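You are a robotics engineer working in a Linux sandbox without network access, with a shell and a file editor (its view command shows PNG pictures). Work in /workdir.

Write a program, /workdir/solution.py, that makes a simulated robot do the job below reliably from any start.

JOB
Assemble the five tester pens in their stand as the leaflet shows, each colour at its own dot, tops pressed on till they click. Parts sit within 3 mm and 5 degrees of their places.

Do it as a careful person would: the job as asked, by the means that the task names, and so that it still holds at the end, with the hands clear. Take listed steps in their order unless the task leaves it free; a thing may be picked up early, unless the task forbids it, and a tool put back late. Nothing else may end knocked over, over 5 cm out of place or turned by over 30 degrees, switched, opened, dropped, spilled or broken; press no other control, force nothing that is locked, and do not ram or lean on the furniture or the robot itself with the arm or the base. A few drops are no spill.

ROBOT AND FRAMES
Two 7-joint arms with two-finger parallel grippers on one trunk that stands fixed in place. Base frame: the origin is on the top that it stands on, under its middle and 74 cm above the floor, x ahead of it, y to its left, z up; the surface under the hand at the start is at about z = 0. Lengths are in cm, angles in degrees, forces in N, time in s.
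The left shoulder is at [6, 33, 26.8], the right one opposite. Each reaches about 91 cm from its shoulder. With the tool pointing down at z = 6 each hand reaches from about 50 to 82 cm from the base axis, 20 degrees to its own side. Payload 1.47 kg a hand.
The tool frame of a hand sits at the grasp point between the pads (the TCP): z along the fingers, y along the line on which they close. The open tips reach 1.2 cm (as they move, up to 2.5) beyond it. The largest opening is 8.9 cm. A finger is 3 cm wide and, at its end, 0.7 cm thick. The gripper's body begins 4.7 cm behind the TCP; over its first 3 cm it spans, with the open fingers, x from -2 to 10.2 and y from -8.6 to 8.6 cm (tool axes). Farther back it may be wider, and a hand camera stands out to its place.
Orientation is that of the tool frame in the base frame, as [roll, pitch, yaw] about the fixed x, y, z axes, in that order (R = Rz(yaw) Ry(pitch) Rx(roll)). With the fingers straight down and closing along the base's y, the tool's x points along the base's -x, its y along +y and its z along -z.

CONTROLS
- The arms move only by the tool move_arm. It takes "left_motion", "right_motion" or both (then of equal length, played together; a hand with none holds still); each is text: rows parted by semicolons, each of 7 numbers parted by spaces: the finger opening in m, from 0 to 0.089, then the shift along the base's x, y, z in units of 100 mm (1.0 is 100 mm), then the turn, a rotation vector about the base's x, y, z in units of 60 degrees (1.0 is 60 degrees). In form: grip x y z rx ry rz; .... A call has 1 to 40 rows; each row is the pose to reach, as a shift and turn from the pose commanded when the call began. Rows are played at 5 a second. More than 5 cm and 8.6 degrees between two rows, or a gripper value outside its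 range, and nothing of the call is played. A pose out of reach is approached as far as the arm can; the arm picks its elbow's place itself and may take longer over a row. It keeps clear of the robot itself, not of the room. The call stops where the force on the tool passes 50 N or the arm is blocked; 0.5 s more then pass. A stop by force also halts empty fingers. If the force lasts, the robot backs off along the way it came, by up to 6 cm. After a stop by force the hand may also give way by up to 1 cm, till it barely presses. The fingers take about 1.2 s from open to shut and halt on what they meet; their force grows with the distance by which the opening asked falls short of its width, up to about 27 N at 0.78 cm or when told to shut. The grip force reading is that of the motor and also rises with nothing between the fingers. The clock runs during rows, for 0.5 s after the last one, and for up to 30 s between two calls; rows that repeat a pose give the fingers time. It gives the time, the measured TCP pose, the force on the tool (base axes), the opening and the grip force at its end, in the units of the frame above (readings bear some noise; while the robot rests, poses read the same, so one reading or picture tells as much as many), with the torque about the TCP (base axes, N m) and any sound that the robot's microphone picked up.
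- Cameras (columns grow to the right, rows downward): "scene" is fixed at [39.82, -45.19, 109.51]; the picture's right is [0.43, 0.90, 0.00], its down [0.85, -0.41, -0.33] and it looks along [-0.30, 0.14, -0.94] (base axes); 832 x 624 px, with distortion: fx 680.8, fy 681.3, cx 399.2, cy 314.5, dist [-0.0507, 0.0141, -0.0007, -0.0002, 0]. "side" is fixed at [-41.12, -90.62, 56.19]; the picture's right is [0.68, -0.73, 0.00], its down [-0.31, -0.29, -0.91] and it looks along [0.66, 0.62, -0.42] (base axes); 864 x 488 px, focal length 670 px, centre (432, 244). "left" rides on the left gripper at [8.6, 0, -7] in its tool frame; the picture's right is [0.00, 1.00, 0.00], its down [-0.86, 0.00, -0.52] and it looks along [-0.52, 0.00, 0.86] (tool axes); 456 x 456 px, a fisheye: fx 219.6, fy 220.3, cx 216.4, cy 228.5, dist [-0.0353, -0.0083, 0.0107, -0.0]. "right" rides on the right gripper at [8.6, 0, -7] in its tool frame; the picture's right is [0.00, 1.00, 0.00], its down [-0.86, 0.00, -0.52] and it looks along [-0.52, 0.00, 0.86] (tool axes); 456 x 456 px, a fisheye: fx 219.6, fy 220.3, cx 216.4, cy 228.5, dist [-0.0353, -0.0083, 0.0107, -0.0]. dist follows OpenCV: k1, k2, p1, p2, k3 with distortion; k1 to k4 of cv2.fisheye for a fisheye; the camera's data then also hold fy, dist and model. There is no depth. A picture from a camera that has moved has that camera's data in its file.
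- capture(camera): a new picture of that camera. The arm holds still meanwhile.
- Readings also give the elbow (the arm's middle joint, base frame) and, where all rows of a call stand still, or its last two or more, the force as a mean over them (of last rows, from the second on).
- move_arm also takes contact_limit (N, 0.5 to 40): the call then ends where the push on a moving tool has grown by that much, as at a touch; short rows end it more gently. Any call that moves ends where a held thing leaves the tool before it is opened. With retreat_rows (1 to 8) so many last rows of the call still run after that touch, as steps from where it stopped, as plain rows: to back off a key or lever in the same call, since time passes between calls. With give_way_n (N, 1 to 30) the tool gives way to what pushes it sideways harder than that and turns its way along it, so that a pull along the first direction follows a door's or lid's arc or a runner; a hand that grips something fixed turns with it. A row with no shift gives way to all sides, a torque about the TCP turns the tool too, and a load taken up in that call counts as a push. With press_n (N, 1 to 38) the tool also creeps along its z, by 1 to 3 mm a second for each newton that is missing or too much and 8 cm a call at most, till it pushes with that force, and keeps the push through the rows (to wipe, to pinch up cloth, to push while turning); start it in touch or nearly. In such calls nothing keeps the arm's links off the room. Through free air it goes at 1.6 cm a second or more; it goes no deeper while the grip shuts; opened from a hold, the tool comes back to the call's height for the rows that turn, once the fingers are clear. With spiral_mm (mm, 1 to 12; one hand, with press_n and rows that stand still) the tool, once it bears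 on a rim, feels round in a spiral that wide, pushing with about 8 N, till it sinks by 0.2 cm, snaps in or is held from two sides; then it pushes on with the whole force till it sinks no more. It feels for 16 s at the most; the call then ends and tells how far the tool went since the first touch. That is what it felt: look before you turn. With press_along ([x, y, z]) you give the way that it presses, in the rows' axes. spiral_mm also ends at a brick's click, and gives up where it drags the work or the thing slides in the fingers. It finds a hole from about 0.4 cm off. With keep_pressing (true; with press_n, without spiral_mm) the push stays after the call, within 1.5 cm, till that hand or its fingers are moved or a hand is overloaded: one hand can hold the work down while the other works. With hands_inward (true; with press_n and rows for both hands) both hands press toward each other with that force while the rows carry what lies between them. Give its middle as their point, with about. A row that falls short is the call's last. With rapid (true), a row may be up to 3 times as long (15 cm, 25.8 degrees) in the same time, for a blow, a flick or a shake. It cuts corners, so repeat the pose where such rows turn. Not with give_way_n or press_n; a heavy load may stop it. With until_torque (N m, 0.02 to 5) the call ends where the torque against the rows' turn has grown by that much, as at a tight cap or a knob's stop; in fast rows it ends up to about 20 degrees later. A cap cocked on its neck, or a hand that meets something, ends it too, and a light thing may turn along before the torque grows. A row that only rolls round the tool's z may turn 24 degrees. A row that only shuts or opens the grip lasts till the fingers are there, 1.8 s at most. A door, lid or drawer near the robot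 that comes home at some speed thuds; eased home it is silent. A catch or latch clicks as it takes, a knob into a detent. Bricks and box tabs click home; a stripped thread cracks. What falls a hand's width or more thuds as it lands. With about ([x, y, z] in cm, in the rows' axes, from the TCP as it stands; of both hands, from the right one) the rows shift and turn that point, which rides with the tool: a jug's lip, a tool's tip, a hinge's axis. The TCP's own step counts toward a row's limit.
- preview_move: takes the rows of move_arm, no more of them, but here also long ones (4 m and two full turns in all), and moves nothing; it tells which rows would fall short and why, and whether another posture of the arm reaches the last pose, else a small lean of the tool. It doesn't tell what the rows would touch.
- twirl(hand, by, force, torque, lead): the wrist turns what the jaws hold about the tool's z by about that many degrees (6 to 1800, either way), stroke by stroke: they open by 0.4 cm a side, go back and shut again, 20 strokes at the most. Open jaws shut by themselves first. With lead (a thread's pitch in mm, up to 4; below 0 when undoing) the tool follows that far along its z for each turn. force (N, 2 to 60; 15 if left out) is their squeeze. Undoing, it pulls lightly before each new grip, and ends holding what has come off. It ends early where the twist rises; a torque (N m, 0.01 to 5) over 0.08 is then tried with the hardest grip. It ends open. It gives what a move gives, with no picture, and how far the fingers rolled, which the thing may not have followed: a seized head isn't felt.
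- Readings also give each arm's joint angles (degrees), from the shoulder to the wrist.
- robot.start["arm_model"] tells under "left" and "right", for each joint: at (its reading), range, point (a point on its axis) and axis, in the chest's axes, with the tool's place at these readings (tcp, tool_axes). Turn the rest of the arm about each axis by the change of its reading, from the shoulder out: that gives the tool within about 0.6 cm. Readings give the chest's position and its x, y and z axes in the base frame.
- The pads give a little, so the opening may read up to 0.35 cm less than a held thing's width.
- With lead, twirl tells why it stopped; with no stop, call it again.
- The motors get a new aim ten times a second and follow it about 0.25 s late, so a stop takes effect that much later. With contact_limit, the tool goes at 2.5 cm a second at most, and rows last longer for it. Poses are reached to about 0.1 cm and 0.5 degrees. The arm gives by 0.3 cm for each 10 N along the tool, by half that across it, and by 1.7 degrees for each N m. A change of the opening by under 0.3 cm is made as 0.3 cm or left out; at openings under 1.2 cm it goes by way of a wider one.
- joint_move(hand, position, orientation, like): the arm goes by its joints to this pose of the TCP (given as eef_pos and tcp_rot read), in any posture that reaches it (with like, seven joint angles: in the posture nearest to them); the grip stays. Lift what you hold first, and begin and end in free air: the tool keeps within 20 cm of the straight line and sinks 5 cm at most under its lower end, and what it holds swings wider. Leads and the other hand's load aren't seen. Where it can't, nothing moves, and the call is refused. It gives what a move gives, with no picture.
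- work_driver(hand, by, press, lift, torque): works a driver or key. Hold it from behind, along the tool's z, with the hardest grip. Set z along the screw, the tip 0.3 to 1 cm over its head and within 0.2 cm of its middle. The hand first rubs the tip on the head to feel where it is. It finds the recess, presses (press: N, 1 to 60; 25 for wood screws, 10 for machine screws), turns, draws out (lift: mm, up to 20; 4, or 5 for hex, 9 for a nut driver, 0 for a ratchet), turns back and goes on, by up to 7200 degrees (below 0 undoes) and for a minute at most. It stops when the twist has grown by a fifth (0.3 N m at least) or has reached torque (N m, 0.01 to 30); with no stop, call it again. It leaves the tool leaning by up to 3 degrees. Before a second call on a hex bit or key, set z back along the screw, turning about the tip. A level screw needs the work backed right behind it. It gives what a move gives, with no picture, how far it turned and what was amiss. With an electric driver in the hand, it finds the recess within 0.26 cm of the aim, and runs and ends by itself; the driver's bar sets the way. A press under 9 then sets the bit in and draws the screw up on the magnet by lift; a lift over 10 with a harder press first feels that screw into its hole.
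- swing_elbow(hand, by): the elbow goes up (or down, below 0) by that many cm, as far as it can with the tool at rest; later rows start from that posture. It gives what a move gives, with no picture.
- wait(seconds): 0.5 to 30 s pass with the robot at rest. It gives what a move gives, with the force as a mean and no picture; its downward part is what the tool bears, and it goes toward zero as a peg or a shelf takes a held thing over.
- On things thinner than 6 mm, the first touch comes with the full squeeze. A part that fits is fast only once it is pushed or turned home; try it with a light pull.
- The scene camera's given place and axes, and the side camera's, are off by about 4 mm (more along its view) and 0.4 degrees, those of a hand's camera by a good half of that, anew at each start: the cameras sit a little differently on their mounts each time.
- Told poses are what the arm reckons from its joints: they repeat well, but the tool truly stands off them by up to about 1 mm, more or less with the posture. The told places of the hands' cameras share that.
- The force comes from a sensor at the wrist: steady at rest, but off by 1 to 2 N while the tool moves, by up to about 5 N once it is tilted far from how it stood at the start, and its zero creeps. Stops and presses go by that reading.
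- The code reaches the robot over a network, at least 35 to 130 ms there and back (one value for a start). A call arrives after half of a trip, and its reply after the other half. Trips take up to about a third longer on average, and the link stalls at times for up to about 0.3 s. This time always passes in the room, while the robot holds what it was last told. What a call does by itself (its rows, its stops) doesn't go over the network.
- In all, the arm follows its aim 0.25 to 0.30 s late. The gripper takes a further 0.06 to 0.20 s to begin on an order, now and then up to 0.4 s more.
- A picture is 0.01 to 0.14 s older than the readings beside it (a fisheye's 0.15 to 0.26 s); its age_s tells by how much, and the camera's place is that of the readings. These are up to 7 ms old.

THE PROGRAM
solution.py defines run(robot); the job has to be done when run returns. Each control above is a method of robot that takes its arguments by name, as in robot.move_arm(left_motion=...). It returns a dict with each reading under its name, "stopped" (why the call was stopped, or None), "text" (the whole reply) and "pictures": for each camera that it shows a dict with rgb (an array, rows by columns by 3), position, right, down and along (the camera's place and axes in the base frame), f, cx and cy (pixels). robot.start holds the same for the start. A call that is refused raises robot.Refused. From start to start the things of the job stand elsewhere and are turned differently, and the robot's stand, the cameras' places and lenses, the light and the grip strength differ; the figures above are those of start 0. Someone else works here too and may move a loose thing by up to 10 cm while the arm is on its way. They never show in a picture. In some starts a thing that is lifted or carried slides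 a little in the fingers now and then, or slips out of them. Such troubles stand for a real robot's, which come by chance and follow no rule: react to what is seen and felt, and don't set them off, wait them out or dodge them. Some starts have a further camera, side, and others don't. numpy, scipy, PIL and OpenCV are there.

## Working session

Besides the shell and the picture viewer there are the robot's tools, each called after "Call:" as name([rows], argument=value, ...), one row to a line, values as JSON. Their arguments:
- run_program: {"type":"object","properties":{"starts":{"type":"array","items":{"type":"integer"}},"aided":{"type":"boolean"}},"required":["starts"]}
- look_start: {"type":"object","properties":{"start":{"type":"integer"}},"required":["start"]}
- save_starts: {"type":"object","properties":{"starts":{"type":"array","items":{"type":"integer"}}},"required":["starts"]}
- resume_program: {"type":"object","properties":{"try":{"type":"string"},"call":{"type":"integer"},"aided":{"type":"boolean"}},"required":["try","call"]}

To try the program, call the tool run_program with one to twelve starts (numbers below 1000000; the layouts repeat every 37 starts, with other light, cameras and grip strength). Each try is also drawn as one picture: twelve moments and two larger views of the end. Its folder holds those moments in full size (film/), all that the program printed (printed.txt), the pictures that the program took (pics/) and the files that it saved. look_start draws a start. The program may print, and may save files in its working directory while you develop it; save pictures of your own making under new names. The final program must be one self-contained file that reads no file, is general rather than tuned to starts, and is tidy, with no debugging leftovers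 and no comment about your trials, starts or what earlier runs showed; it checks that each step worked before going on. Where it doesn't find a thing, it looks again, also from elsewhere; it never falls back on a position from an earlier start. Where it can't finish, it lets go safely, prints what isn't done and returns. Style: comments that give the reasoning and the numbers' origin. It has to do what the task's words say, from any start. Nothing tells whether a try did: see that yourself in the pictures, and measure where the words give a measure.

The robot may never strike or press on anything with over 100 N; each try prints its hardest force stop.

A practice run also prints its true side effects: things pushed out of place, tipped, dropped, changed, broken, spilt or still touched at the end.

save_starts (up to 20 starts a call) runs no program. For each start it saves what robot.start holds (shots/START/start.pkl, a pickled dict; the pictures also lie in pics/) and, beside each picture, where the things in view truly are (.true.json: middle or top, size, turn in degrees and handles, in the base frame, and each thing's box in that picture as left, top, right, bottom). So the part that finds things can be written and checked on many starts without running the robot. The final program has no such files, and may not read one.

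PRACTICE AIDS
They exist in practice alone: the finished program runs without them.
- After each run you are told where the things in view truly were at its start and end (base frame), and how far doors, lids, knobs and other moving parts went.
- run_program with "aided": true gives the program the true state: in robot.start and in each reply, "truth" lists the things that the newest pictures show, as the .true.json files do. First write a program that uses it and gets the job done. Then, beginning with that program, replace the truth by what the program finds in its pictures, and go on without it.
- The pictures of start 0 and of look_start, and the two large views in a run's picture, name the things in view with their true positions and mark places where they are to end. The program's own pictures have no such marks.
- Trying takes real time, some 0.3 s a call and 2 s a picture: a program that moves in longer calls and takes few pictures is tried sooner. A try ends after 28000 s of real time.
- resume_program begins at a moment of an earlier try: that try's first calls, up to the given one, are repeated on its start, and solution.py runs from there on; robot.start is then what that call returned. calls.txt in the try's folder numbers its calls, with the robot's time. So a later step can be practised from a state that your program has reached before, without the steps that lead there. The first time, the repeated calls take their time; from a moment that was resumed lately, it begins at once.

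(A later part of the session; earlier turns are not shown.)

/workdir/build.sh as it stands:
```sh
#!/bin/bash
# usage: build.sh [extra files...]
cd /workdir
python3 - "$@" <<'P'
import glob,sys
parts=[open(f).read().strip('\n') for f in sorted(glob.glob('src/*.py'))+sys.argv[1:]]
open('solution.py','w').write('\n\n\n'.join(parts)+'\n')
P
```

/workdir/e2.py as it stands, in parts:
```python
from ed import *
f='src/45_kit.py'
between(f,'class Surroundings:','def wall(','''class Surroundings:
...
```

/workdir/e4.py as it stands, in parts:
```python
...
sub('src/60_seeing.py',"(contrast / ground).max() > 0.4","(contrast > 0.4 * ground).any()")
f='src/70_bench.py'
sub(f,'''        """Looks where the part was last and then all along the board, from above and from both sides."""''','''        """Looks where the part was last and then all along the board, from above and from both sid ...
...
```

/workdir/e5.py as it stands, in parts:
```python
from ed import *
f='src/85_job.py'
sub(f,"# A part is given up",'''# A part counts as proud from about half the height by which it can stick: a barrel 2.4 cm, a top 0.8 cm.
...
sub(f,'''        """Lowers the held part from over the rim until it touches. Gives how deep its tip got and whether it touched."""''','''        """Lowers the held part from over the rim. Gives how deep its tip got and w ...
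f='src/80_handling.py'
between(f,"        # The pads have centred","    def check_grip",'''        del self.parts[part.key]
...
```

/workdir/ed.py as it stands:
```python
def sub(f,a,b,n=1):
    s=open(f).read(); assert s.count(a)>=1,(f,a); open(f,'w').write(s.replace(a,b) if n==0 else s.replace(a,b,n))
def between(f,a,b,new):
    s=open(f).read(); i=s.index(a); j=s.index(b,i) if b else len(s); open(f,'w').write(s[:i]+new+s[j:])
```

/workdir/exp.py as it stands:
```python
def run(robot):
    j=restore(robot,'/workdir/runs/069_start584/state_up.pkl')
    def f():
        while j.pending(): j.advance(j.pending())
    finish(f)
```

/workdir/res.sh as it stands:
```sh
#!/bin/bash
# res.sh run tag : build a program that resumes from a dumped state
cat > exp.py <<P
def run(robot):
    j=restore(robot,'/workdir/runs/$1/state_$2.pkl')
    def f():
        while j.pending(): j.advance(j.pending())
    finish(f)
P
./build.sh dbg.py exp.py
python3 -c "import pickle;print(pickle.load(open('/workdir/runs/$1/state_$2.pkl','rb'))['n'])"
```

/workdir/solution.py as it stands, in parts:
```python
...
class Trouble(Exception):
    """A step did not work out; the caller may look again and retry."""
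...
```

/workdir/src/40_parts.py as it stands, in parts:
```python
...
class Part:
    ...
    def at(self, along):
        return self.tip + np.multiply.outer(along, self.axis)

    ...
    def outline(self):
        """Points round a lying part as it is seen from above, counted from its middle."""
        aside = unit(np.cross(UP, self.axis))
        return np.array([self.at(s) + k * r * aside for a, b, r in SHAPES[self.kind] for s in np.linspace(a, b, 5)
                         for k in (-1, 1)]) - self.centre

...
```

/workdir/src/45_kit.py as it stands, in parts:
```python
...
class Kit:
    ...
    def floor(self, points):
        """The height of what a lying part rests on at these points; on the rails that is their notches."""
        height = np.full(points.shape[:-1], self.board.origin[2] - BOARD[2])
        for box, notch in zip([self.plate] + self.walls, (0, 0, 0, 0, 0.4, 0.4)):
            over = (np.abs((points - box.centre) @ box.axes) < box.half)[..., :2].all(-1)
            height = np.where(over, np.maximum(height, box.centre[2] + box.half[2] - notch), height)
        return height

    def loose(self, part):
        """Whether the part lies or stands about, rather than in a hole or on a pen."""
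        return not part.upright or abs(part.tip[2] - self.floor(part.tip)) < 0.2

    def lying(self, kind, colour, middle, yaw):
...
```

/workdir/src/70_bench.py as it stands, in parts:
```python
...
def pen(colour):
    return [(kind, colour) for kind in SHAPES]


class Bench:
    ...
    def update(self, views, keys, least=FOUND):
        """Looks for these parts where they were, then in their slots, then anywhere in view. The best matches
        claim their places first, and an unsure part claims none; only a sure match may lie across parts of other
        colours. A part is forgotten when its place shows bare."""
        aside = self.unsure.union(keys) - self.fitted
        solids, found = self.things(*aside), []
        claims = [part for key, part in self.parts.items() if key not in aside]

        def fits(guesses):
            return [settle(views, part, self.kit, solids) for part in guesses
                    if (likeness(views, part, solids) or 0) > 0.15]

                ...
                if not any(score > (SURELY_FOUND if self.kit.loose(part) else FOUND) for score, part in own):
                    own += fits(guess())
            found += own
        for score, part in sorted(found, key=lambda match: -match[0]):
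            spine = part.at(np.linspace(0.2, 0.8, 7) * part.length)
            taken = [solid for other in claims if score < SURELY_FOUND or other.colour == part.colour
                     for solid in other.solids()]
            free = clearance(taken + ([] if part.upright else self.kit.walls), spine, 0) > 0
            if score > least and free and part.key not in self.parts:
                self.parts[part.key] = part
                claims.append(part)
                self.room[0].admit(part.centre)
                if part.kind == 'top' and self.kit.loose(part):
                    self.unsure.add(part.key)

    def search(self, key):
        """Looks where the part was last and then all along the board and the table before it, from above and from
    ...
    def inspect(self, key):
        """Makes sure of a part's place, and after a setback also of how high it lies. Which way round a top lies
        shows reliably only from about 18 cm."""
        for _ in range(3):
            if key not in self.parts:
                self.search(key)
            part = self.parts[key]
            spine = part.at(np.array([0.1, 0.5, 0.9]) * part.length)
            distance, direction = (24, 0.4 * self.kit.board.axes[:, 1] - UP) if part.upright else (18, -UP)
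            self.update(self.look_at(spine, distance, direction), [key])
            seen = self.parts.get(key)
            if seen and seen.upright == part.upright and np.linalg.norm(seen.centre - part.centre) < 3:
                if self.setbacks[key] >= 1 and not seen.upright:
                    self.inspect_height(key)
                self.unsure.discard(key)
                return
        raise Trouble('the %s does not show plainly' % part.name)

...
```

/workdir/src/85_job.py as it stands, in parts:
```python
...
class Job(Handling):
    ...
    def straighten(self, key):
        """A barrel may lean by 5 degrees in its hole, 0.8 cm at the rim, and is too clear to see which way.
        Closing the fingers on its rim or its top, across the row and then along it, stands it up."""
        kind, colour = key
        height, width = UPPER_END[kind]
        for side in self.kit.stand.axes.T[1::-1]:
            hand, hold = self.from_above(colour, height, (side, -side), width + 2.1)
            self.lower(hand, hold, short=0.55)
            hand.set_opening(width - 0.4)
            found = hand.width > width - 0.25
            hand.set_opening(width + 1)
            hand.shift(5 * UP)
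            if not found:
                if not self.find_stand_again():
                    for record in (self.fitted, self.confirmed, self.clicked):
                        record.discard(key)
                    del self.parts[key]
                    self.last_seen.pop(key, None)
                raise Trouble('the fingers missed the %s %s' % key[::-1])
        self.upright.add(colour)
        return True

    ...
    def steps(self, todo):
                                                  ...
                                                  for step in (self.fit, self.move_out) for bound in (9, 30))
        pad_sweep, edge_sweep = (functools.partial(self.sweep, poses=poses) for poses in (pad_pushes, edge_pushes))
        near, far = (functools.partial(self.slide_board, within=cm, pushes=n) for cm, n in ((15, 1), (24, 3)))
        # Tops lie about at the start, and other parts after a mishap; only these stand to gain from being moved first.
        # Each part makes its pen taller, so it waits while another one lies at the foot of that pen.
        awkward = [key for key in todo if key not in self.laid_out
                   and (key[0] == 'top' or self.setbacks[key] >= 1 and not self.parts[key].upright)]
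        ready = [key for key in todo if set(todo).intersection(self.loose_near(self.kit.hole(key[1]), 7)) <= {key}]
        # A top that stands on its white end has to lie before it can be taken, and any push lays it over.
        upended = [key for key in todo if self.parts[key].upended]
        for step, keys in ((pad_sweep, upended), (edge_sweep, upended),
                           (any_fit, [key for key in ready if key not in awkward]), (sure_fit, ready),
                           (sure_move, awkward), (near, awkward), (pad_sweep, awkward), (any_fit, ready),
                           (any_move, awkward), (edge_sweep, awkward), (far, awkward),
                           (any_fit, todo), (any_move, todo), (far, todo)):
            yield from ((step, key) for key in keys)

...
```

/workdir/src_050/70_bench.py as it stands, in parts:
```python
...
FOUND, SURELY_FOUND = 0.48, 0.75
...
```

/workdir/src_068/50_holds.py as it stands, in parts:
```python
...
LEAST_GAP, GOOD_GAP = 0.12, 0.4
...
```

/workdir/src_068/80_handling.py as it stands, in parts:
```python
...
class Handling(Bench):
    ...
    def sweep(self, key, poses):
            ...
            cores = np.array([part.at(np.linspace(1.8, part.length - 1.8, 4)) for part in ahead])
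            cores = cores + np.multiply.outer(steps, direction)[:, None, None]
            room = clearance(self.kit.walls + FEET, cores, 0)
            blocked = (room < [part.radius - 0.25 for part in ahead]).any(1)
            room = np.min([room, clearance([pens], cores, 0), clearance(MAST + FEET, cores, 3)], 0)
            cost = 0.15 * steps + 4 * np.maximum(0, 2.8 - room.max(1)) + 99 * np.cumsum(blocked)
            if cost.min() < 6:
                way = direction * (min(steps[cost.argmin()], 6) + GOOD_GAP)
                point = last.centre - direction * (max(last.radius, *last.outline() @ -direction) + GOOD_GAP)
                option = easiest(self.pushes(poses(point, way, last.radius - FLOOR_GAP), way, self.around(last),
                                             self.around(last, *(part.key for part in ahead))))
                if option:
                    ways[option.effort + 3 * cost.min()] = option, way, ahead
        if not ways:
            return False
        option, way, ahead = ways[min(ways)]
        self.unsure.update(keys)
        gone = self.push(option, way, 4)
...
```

```bash
cd /workdir && python3 - <<'P'
from ed import *
f='src/45_kit.py'
sub(f,'''    def loose(self, part):
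        """Whether the part lies or stands about, rather than in a hole or on a pen."""
        return not part.upright or abs(part.tip[2] - self.floor(part.tip)) < 0.2
''','''    def on_end(self, part):
        """Whether the part stands about on the board or the table, rather than in a hole or on a pen."""
        return part.upright and abs(part.tip[2] - self.floor(part.tip)) < 0.2

    def loose(self, part):
        return not part.upright or self.on_end(part)
''')
f='src/70_bench.py'
sub(f,'''        colours. A part is forgotten when its place shows bare."""''','''        colours. A top on end never makes a sure match. A part is forgotten when its place shows bare."""''')
sub(f,"if score > least and free and part.key not in self.parts:","if score > (FOUND if self.kit.on_end(part) else least) and free and part.key not in self.parts:")
sub(f,'''                self.search(key)
            part = self.parts[key]
''','''                self.search(key)
                if self.kit.on_end(self.parts[key]):
                    # It shows from few directions, and the place found is good enough to push it over.
                    return self.unsure.discard(key)
            part = self.parts[key]
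''')
f='src/85_job.py'
between(f,"        # A top that stands on its white end","                           (any_fit, [key for key in ready if","""        # The pictures don't tell which way up a top on end stands, so it is pushed over before it is taken.
        standing = [key for key in todo if self.kit.on_end(self.parts[key])]
        for step, keys in ((pad_sweep, standing), (edge_sweep, standing),
""")
sub(f,'''                    del self.parts[key]
                    self.last_seen.pop(key, None)
''','''                    del self.parts[key]
                    self.last_seen.pop(key, None)
                self.upright.discard(colour)
''')
P
diff -r src src_068; ./res.sh 069_start584 up; sed -n 80,140p dbg.py
```

```text
diff -r src/45_kit.py src_068/45_kit.py
89,92d88
<     def on_end(self, part):
<         """Whether the part stands about on the board or the table, rather than in a hole or on a pen."""
<         return part.upright and abs(part.tip[2] - self.floor(part.tip)) < 0.2
< 
94c90,91
<         return not part.upright or self.on_end(part)
---
>         """Whether the part lies or stands about, rather than in a hole or on a pen."""
>         return not part.upright or abs(part.tip[2] - self.floor(part.tip)) < 0.2
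diff -r src/60_seeing.py src_068/60_seeing.py
51,52c51
<         darkest = rgb.min(2) + 1e-6
<         seen['spot'] = ramp(darkest / cv2.dilate(cv2.blur(darkest, (3, 3)), np.ones((17, 17))), 0.85, 0.45)
---
>         seen['spot'] = ramp(rgb.min(2) / cv2.dilate(cv2.blur(rgb.min(2), (3, 3)), np.ones((17, 17))), 0.85, 0.45)
87c86
<         return unit(np.concatenate([unit(flat) * np.sin(angle), np.cos(angle)], -1) @ self.axes.T)
---
>         return np.concatenate([unit(flat) * np.sin(angle), np.cos(angle)], -1) @ self.axes.T
363c362
<     if not kit.loose(part):
---
>     if part.upright:
372,373c371,372
<     part = max(fits, key=lambda found: found[0])[1]
<     floor = kit.floor(part.centre)
---
>     score, part = max(fits, key=lambda found: found[0])
>     doubt, floor = clutter(views, part, kit), kit.floor(part.centre)
376,378c375,377
<         fits.append((likeness(views, fit, solids) or 0, fit))
<     score, best = max(fits, key=lambda found: found[0] - 0.1 * found[1].upright)
<     return score - clutter(views, part, kit), best
---
>         fits.append(((likeness(views, fit, solids) or 0) - 0.1, fit))
>         score, part = max(fits, key=lambda found: found[0])
>     return score - doubt, part
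406c405
<             for score, point, yaw in found if score > 0.1]
---
>             for score, point, yaw in found if score > 0.2]
diff -r src/70_bench.py src_068/70_bench.py
145c145
<         colours. A top on end never makes a sure match. A part is forgotten when its place shows bare."""
---
>         colours. A part is forgotten when its place shows bare."""
162c162
<                 if not any(score > (SURELY_FOUND if self.kit.loose(part) else FOUND) for score, part in own):
---
>                 if not any(score > (FOUND if part.upright else SURELY_FOUND) for score, part in own):
170c170
<             if score > (FOUND if self.kit.on_end(part) else least) and free and part.key not in self.parts:
---
>             if score > least and free and part.key not in self.parts:
211,213d210
<                 if self.kit.on_end(self.parts[key]):
<                     # It shows from few directions, and the place found is good enough to push it over.
<                     return self.unsure.discard(key)
218,220c215,216
<             seen = self.parts.get(key)
<             if seen and seen.upright == part.upright and np.linalg.norm(seen.centre - part.centre) < 3:
<                 if self.setbacks[key] >= 1 and not seen.upright:
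---
>             if key in self.parts and np.linalg.norm(self.parts[key].centre - part.centre) < 3:
>                 if self.setbacks[key] >= 1 and not self.parts[key].upright:
diff -r src/85_job.py src_068/85_job.py
154d153
<                 self.upright.discard(colour)
210,213c209
<         # The pictures don't tell which way up a top on end stands, so it is pushed over before it is taken.
<         standing = [key for key in todo if self.kit.on_end(self.parts[key])]
<         for step, keys in ((pad_sweep, standing), (edge_sweep, standing),
<                            (any_fit, [key for key in ready if key not in awkward]), (sure_fit, ready),
---
>         for step, keys in ((any_fit, [key for key in ready if key not in awkward]), (sure_fit, ready),
532
    wrap(Job,'review',lambda j,r:print('  #%d review'%SPY.n,'stand',j.kit.stand.origin,'%.1f'%j.kit.stand.yaw,'board',j.kit.board.origin,'%.1f'%j.kit.board.yaw))
DUMPED=set()
def dump(j,tag):
    if tag in DUMPED: return
    DUMPED.add(tag)
    k=j.kit
    pickle.dump(dict(n=SPY.n,laid=j.laid_out,room=(j.room[0].zones[2].centre+39.7*j.room[0].zones[2].axes[:,0],bearing(j.room[0].zones[2].axes[:,0])),board=(k.board.origin,k.board.yaw),stand=(k.stand.origin,k.stand.yaw),order=k.order,parts={a:(p.tip,p.axis) for a,p in j.parts.items()},fitted=j.fitted,confirmed=j.confirmed,clicked=j.clicked,upright=j.upright,unsure=j.unsure,slid=j.slides,home=j.board_home,sob=(j.stand_on_board.origin,j.stand_on_board.yaw),doubtful=j.doubtful,last_seen=j.last_seen,
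      hands=[(h.mount,h.white,h.opening) for h in j.hands],start={a:SPY.start[a] for a in ('arm_model','chest position')}),open('state_%s.pkl'%tag,'wb'))
def restore(robot,path):
    global SPY,JOB
    d=pickle.load(open(path,'rb'));SPY=Spy(robot);SPY.n=d['n'];SPY.start=dict(robot.start,**d['start']);hooks();j=JOB=Job(SPY)
    j.kit=Kit(Place(*d['board']),Place(*d['stand']),d['order']);j.room=room_around(Place(*d.get('room',d['board'])));j.laid_out=d.get('laid',set());j.parts={a:Part(*a,*v) for a,v in d['parts'].items()};j.fitted=d['fitted'];j.upright=d['upright'];j.confirmed=d.get('confirmed',{k for k in j.fitted if k[0]!='top'});j.clicked=d.get('clicked',set(j.fitted));j.unsure=d.get('unsure',set(j.parts)-j.fitted);j.slides=int(d.get('slid',0));j.board_home=d.get('home',d['board'][0]);j.stand_on_board=Place(*d.get('sob',d['stand']));j.doubtful=d.get('doubtful',False);j.last_seen=d.get('last_seen',{})
    for h,(m,w,o) in zip(j.hands,d['hands']): h.mount,h.white,h.opening=m,w,o
    for p in j.parts.values(): j.room[0].admit(p.centre)
    return j
def finish(f):
    try: f()
    except Exception: print(traceback.format_exc()[-900:])
    try: JOB.leave()
    except Exception: print(traceback.format_exc()[-500:])
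    print('END missing',[k for k in PARTS if k not in JOB.confirmed],'n',SPY.n,'cpu %d'%time.process_time())
    pickle.dump(SPY.log,open('log.pkl','wb'));open('all.txt','w').write('\n'.join(SPY.all))
FEEL=[]
def run(robot):
    global SPY,JOB
    SPY=Spy(robot);hooks();JOB=Job(SPY)
    finish(JOB.work)
```

Call:
resume_program(try="068_start584", call=532, aided=true)

```text
start 584: the program ran to its end; ended at 1114 s after 147 calls; force stops 0; side effects: none; picture: runs/073_start584/film.png
truly, at the start (base frame, cm): black pen barrel middle [31.9, 27.4, 2.7], turned -90.0 degrees; bare black refill middle [35.5, -16.3, 6.6], turned -90.0 degrees; blue pen barrel middle [31.9, 40.0, 2.7], turned -90.0 degrees; bare blue refill middle [35.5, -28.8, 6.6], turned -90.0 degrees; red pen barrel middle [31.9, 31.6, 2.7], turned -90.0 degrees; bare red refill middle [35.5, -20.4, 6.6], turned -90.0 degrees; green pen barrel middle [31.9, 23.2, 2.7], turned -90.0 degrees; bare green refill middle [35.5, -12.1, 6.6], turned -90.0 degrees; orange pen barrel middle [31.9, 35.8, 2.7], turned -90.0 degrees; bare orange refill middle [35.5, -24.6, 6.6], turned -90.0 degrees; black pen top middle [31.2, -18.1, 1.5], turned -41.0 degrees; blue pen top middle [25.0, -25.7, 1.5], turned -3.0 degrees; red pen top middle [24.3, -29.4, 1.5], turned -38.0 degrees; green pen top middle [27.6, -12.1, 3.5], turned -90.0 degrees; orange pen top middle [24.9, -13.7, 1.5], turned 2.0 degrees; tester pen leaflet middle [53.5, 10.8, 13.3], turned -87.0 degrees
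truly, at the end (base frame, cm): black pen barrel middle [31.6, 13.9, 7.4], turned -59.0 degrees; bare black refill middle [31.6, 14.0, 6.9], turned -50.0 degrees; blue pen barrel middle [31.6, 9.8, 7.4], turned -113.0 degrees; bare blue refill middle [31.6, 9.7, 6.9], turned -14.0 degrees; red pen barrel middle [31.5, 5.6, 7.4], turned -113.0 degrees; bare red refill middle [31.5, 5.6, 6.9], turned -61.0 degrees; green pen barrel middle [31.6, 1.3, 7.4], turned -112.0 degrees; bare green refill middle [31.6, 1.3, 6.9], turned -78.0 degrees; orange pen barrel middle [31.5, -2.9, 7.4], turned -113.0 degrees; bare orange refill middle [31.5, -2.9, 6.9], turned -27.0 degrees; black pen top middle [31.6, 13.9, 14.3], turned 90.0 degrees; blue pen top middle [31.6, 9.8, 14.3], turned -71.0 degrees; red pen top middle [31.5, 5.6, 14.3], turned -168.0 degrees; green pen top middle [31.6, 1.3, 14.3], turned -51.0 degrees; orange pen top middle [31.5, -2.9, 14.3], turned -51.0 degrees
  #535 LOST top blue
  #535 search top blue
#558 push l [  5.5   0.  -90.   -0.1] [-0.  -2.4] f 4 c0.4 gone 2.4
  #561 WRONG top blue [-0.01 -0.72 -0.03] tilt 180
#567 push l [  5.5   0.  -90.   -0.1] [-2.4  0. ] f 4 c0.5 gone 2.4
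  #570 WRONG top blue [-0.01 -0.59 -0.03] tilt 180
#579 push l [  5.5   0.  -90.   -0.1] [-0.  -2.4] f 4 c0.4 gone 2.4
  #655 HELD off black top [0.01 0.01 0.01] tilt 101
END missing [] n 679 cpu 28
```

```bash
cd /workdir && python3 - <<'P'
from ed import *
f='src/80_handling.py'
sub(f,'''                point = last.centre - direction * (max(last.radius, *last.outline() @ -direction) + GOOD_GAP)
''','''                # A top on end only slides unless it is pushed well above its middle.
                point = last.at(last.length / 2 + last.upright)
                point -= direction * (max(last.radius, *last.outline() @ -direction) + GOOD_GAP)
''')
P
./res.sh 069_start584 up; ls runs/072_start412 runs/071_start586 | head -40; cat runs/072_start412/printed.txt | tail -12
```

```text
532
runs/071_start586:
all.txt
calls.txt
film
film.png
log.pkl
pics
printed.txt
solution.py
state_up.pkl

runs/072_start412:
all.txt
calls.txt
film
film.png
log.pkl
pics
printed.txt
solution.py
state_up.pkl
  #175 GLANCE black top [0.07 0.04 0.  ] [-0.03 -0.29 -0.11] tilt 90
  #249 REFUSED right 
331 red top ([13.7, -0.5, 1.8], 180)
344 green top ([13.8, -20.5, 1.8], 180)
END missing [('barrel', 'black'), ('barrel', 'blue'), ('barrel', 'red'), ('barrel', 'green'), ('barrel', 'orange'), ('refill', 'black'), ('refill', 'blue'), ('refill', 'red'), ('refill', 'green'), ('refill', 'orange'), ('top', 'black'), ('top', 'blue'), ('top', 'red'), ('top', 'green'), ('top', 'orange')] n 346 cpu 103
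```

Call:
resume_program(try="068_start584", call=532, aided=true)

```text
start 584: the program ran to its end; ended at 1061 s after 122 calls; force stops 0; side effects: none; picture: runs/074_start584/film.png
truly, at the start (base frame, cm): black pen barrel middle [31.9, 27.4, 2.7], turned -90.0 degrees; bare black refill middle [35.5, -16.3, 6.6], turned -90.0 degrees; blue pen barrel middle [31.9, 40.0, 2.7], turned -90.0 degrees; bare blue refill middle [35.5, -28.8, 6.6], turned -90.0 degrees; red pen barrel middle [31.9, 31.6, 2.7], turned -90.0 degrees; bare red refill middle [35.5, -20.4, 6.6], turned -90.0 degrees; green pen barrel middle [31.9, 23.2, 2.7], turned -90.0 degrees; bare green refill middle [35.5, -12.1, 6.6], turned -90.0 degrees; orange pen barrel middle [31.9, 35.8, 2.7], turned -90.0 degrees; bare orange refill middle [35.5, -24.6, 6.6], turned -90.0 degrees; black pen top middle [31.2, -18.1, 1.5], turned -41.0 degrees; blue pen top middle [25.0, -25.7, 1.5], turned -3.0 degrees; red pen top middle [24.3, -29.4, 1.5], turned -38.0 degrees; green pen top middle [27.6, -12.1, 3.5], turned -90.0 degrees; orange pen top middle [24.9, -13.7, 1.5], turned 2.0 degrees; tester pen leaflet middle [53.5, 10.8, 13.3], turned -87.0 degrees
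truly, at the end (base frame, cm): black pen barrel middle [31.6, 13.9, 7.4], turned -61.0 degrees; bare black refill middle [31.5, 14.0, 6.9], turned -51.0 degrees; blue pen barrel middle [31.6, 9.8, 7.4], turned -113.0 degrees; bare blue refill middle [31.6, 9.8, 6.9], turned -14.0 degrees; red pen barrel middle [31.5, 5.6, 7.4], turned -113.0 degrees; bare red refill middle [31.5, 5.6, 6.9], turned -61.0 degrees; green pen barrel middle [31.6, 1.3, 7.4], turned -112.0 degrees; bare green refill middle [31.6, 1.3, 6.9], turned -78.0 degrees; orange pen barrel middle [31.5, -2.9, 7.4], turned -113.0 degrees; bare orange refill middle [31.5, -2.9, 6.9], turned -27.0 degrees; black pen top middle [31.6, 13.9, 14.3], turned 100.0 degrees; blue pen top middle [31.6, 9.8, 14.3], turned -145.0 degrees; red pen top middle [31.5, 5.6, 14.3], turned -168.0 degrees; green pen top middle [31.6, 1.3, 14.3], turned -51.0 degrees; orange pen top middle [31.5, -2.9, 14.3], turned -51.0 degrees
  #535 LOST top blue
  #535 search top blue
#560 push l [  8.5   0.  -90.   -0.1] [-0.  -2.4] f 4 c0.3 gone 2.4
  #626 HELD off black top [ 0.22 -0.01  0.28] tilt 1
  #630 HELD off black top [ 0.15 -0.04  0.32] tilt 99
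END missing [] n 654 cpu 20
```

```bash
cd /workdir && ./res.sh 072_start412 up
```

```text
311
```

Call:
resume_program(try="072_start412", call=311, aided=true)

```text
start 412: the program ran to its end; ended at 1819 s after 708 calls; force stops 0; side effects: none; picture: runs/075_start412/film.png
truly, at the start (base frame, cm): black pen barrel middle [26.9, 7.4, 2.7], turned -90.0 degrees; bare black refill middle [30.5, -36.4, 6.6], turned -90.0 degrees; blue pen barrel middle [26.9, 20.0, 2.7], turned -90.0 degrees; bare blue refill middle [30.5, -48.8, 6.6], turned -90.0 degrees; red pen barrel middle [26.9, 11.6, 2.7], turned -90.0 degrees; bare red refill middle [30.5, -40.4, 6.6], turned -90.0 degrees; green pen barrel middle [26.9, 3.2, 2.7], turned -90.0 degrees; bare green refill middle [30.5, -32.2, 6.6], turned -90.0 degrees; orange pen barrel middle [26.9, 15.8, 2.7], turned -90.0 degrees; bare orange refill middle [30.5, -44.7, 6.6], turned -90.0 degrees; black pen top middle [26.2, -40.4, 1.5], turned 57.0 degrees; blue pen top middle [20.0, -45.5, 1.5], turned -14.0 degrees; red pen top middle [32.1, -51.7, 1.5], turned 92.0 degrees; green pen top middle [19.6, -30.2, 1.5], turned 26.0 degrees; orange pen top middle [19.8, -36.7, 1.5], turned 14.0 degrees; tester pen leaflet middle [50.3, -27.2, 13.3], turned -96.0 degrees
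truly, at the end (base frame, cm): black pen barrel middle [28.4, -6.1, 7.4], turned -143.0 degrees; bare black refill middle [28.4, -6.1, 6.9], turned -63.0 degrees; blue pen barrel middle [28.6, -10.3, 7.4], turned -160.0 degrees; bare blue refill middle [28.5, -10.3, 6.9], turned -36.0 degrees; red pen barrel middle [28.8, -14.6, 7.4], turned -155.0 degrees; bare red refill middle [28.8, -14.6, 6.9], turned -31.0 degrees; green pen barrel middle [29.1, -18.7, 7.4], turned -154.0 degrees; bare green refill middle [29.1, -18.7, 6.9], turned -75.0 degrees; orange pen barrel middle [29.4, -22.8, 7.4], turned -154.0 degrees; bare orange refill middle [29.4, -22.9, 6.9], turned 59.0 degrees; black pen top middle [28.4, -6.1, 14.3], turned 152.0 degrees; blue pen top middle [28.6, -10.3, 14.3], turned 107.0 degrees; red pen top middle [28.9, -14.6, 14.3], turned -59.0 degrees; green pen top middle [29.1, -18.7, 14.3], turned -99.0 degrees; orange pen top middle [29.4, -22.8, 14.3], turned -101.0 degrees
  #634 LOST top green
  #634 search top green
  #653 WRONG top red [-0.   -0.59 -0.06] tilt 180
#674 push l [  8.5   0.  -90.   -0.1] [-0.   2.4] f 4 c2.0 gone 2.4
#693 push l [  5.5   0.  -90.   18. ] [-0.   2.4] f 4 c1.7 gone 2.3
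#773 push r [  5.  24. -90. -40.] [4.6 0. ] f 15 c3.6 gone 4.5
  #806 WRONG top green [ 0.29  0.19 -0.11] tilt 90
  #806 review stand [ 28.02 -14.68   5.93] 3.7 board [ 28.98 -14.57   0.96] 3.3
  #888 HELD off green top [0.06 0.06 0.04] tilt 115
  #895 HELD off green top [-0.12  0.07  0.08] tilt 107
END missing [] n 1019 cpu 94
```

```bash
cd /workdir && python3 - <<'P'
from ed import *
f='src/70_bench.py'
sub(f,"                    return self.unsure.discard(key)\n","                    break\n")
sub(f,'''                self.unsure.discard(key)
                return
        raise Trouble('the %s does not show plainly' % part.name)
''','''                break
        else:
            raise Trouble('the %s %s does not show plainly' % key[::-1])
        self.unsure.discard(key)
''')
P
./build.sh; awk 'length>120' solution.py; python3 -m pyflakes solution.py 2>/dev/null | head; python3 -c "import ast;ast.parse(open('solution.py').read())"; cp -r src src_076; md5sum solution.py; sed -n 204,226p src/70_bench.py
```

```text
00f0ecb3524ba79900637e7647c6c293  solution.py

    def inspect(self, key):
        """Makes sure of a part's place, and after a setback also of how high it lies. Which way round a top lies
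        shows reliably only from about 18 cm."""
        for _ in range(3):
            if key not in self.parts:
                self.search(key)
                if self.kit.on_end(self.parts[key]):
                    # It shows from few directions, and the place found is good enough to push it over.
                    break
            part = self.parts[key]
            spine = part.at(np.array([0.1, 0.5, 0.9]) * part.length)
            distance, direction = (24, 0.4 * self.kit.board.axes[:, 1] - UP) if part.upright else (18, -UP)
            self.update(self.look_at(spine, distance, direction), [key])
            seen = self.parts.get(key)
            if seen and seen.upright == part.upright and np.linalg.norm(seen.centre - part.centre) < 3:
                if self.setbacks[key] >= 1 and not seen.upright:
                    self.inspect_height(key)
                break
        else:
            raise Trouble('the %s %s does not show plainly' % key[::-1])
        self.unsure.discard(key)
```

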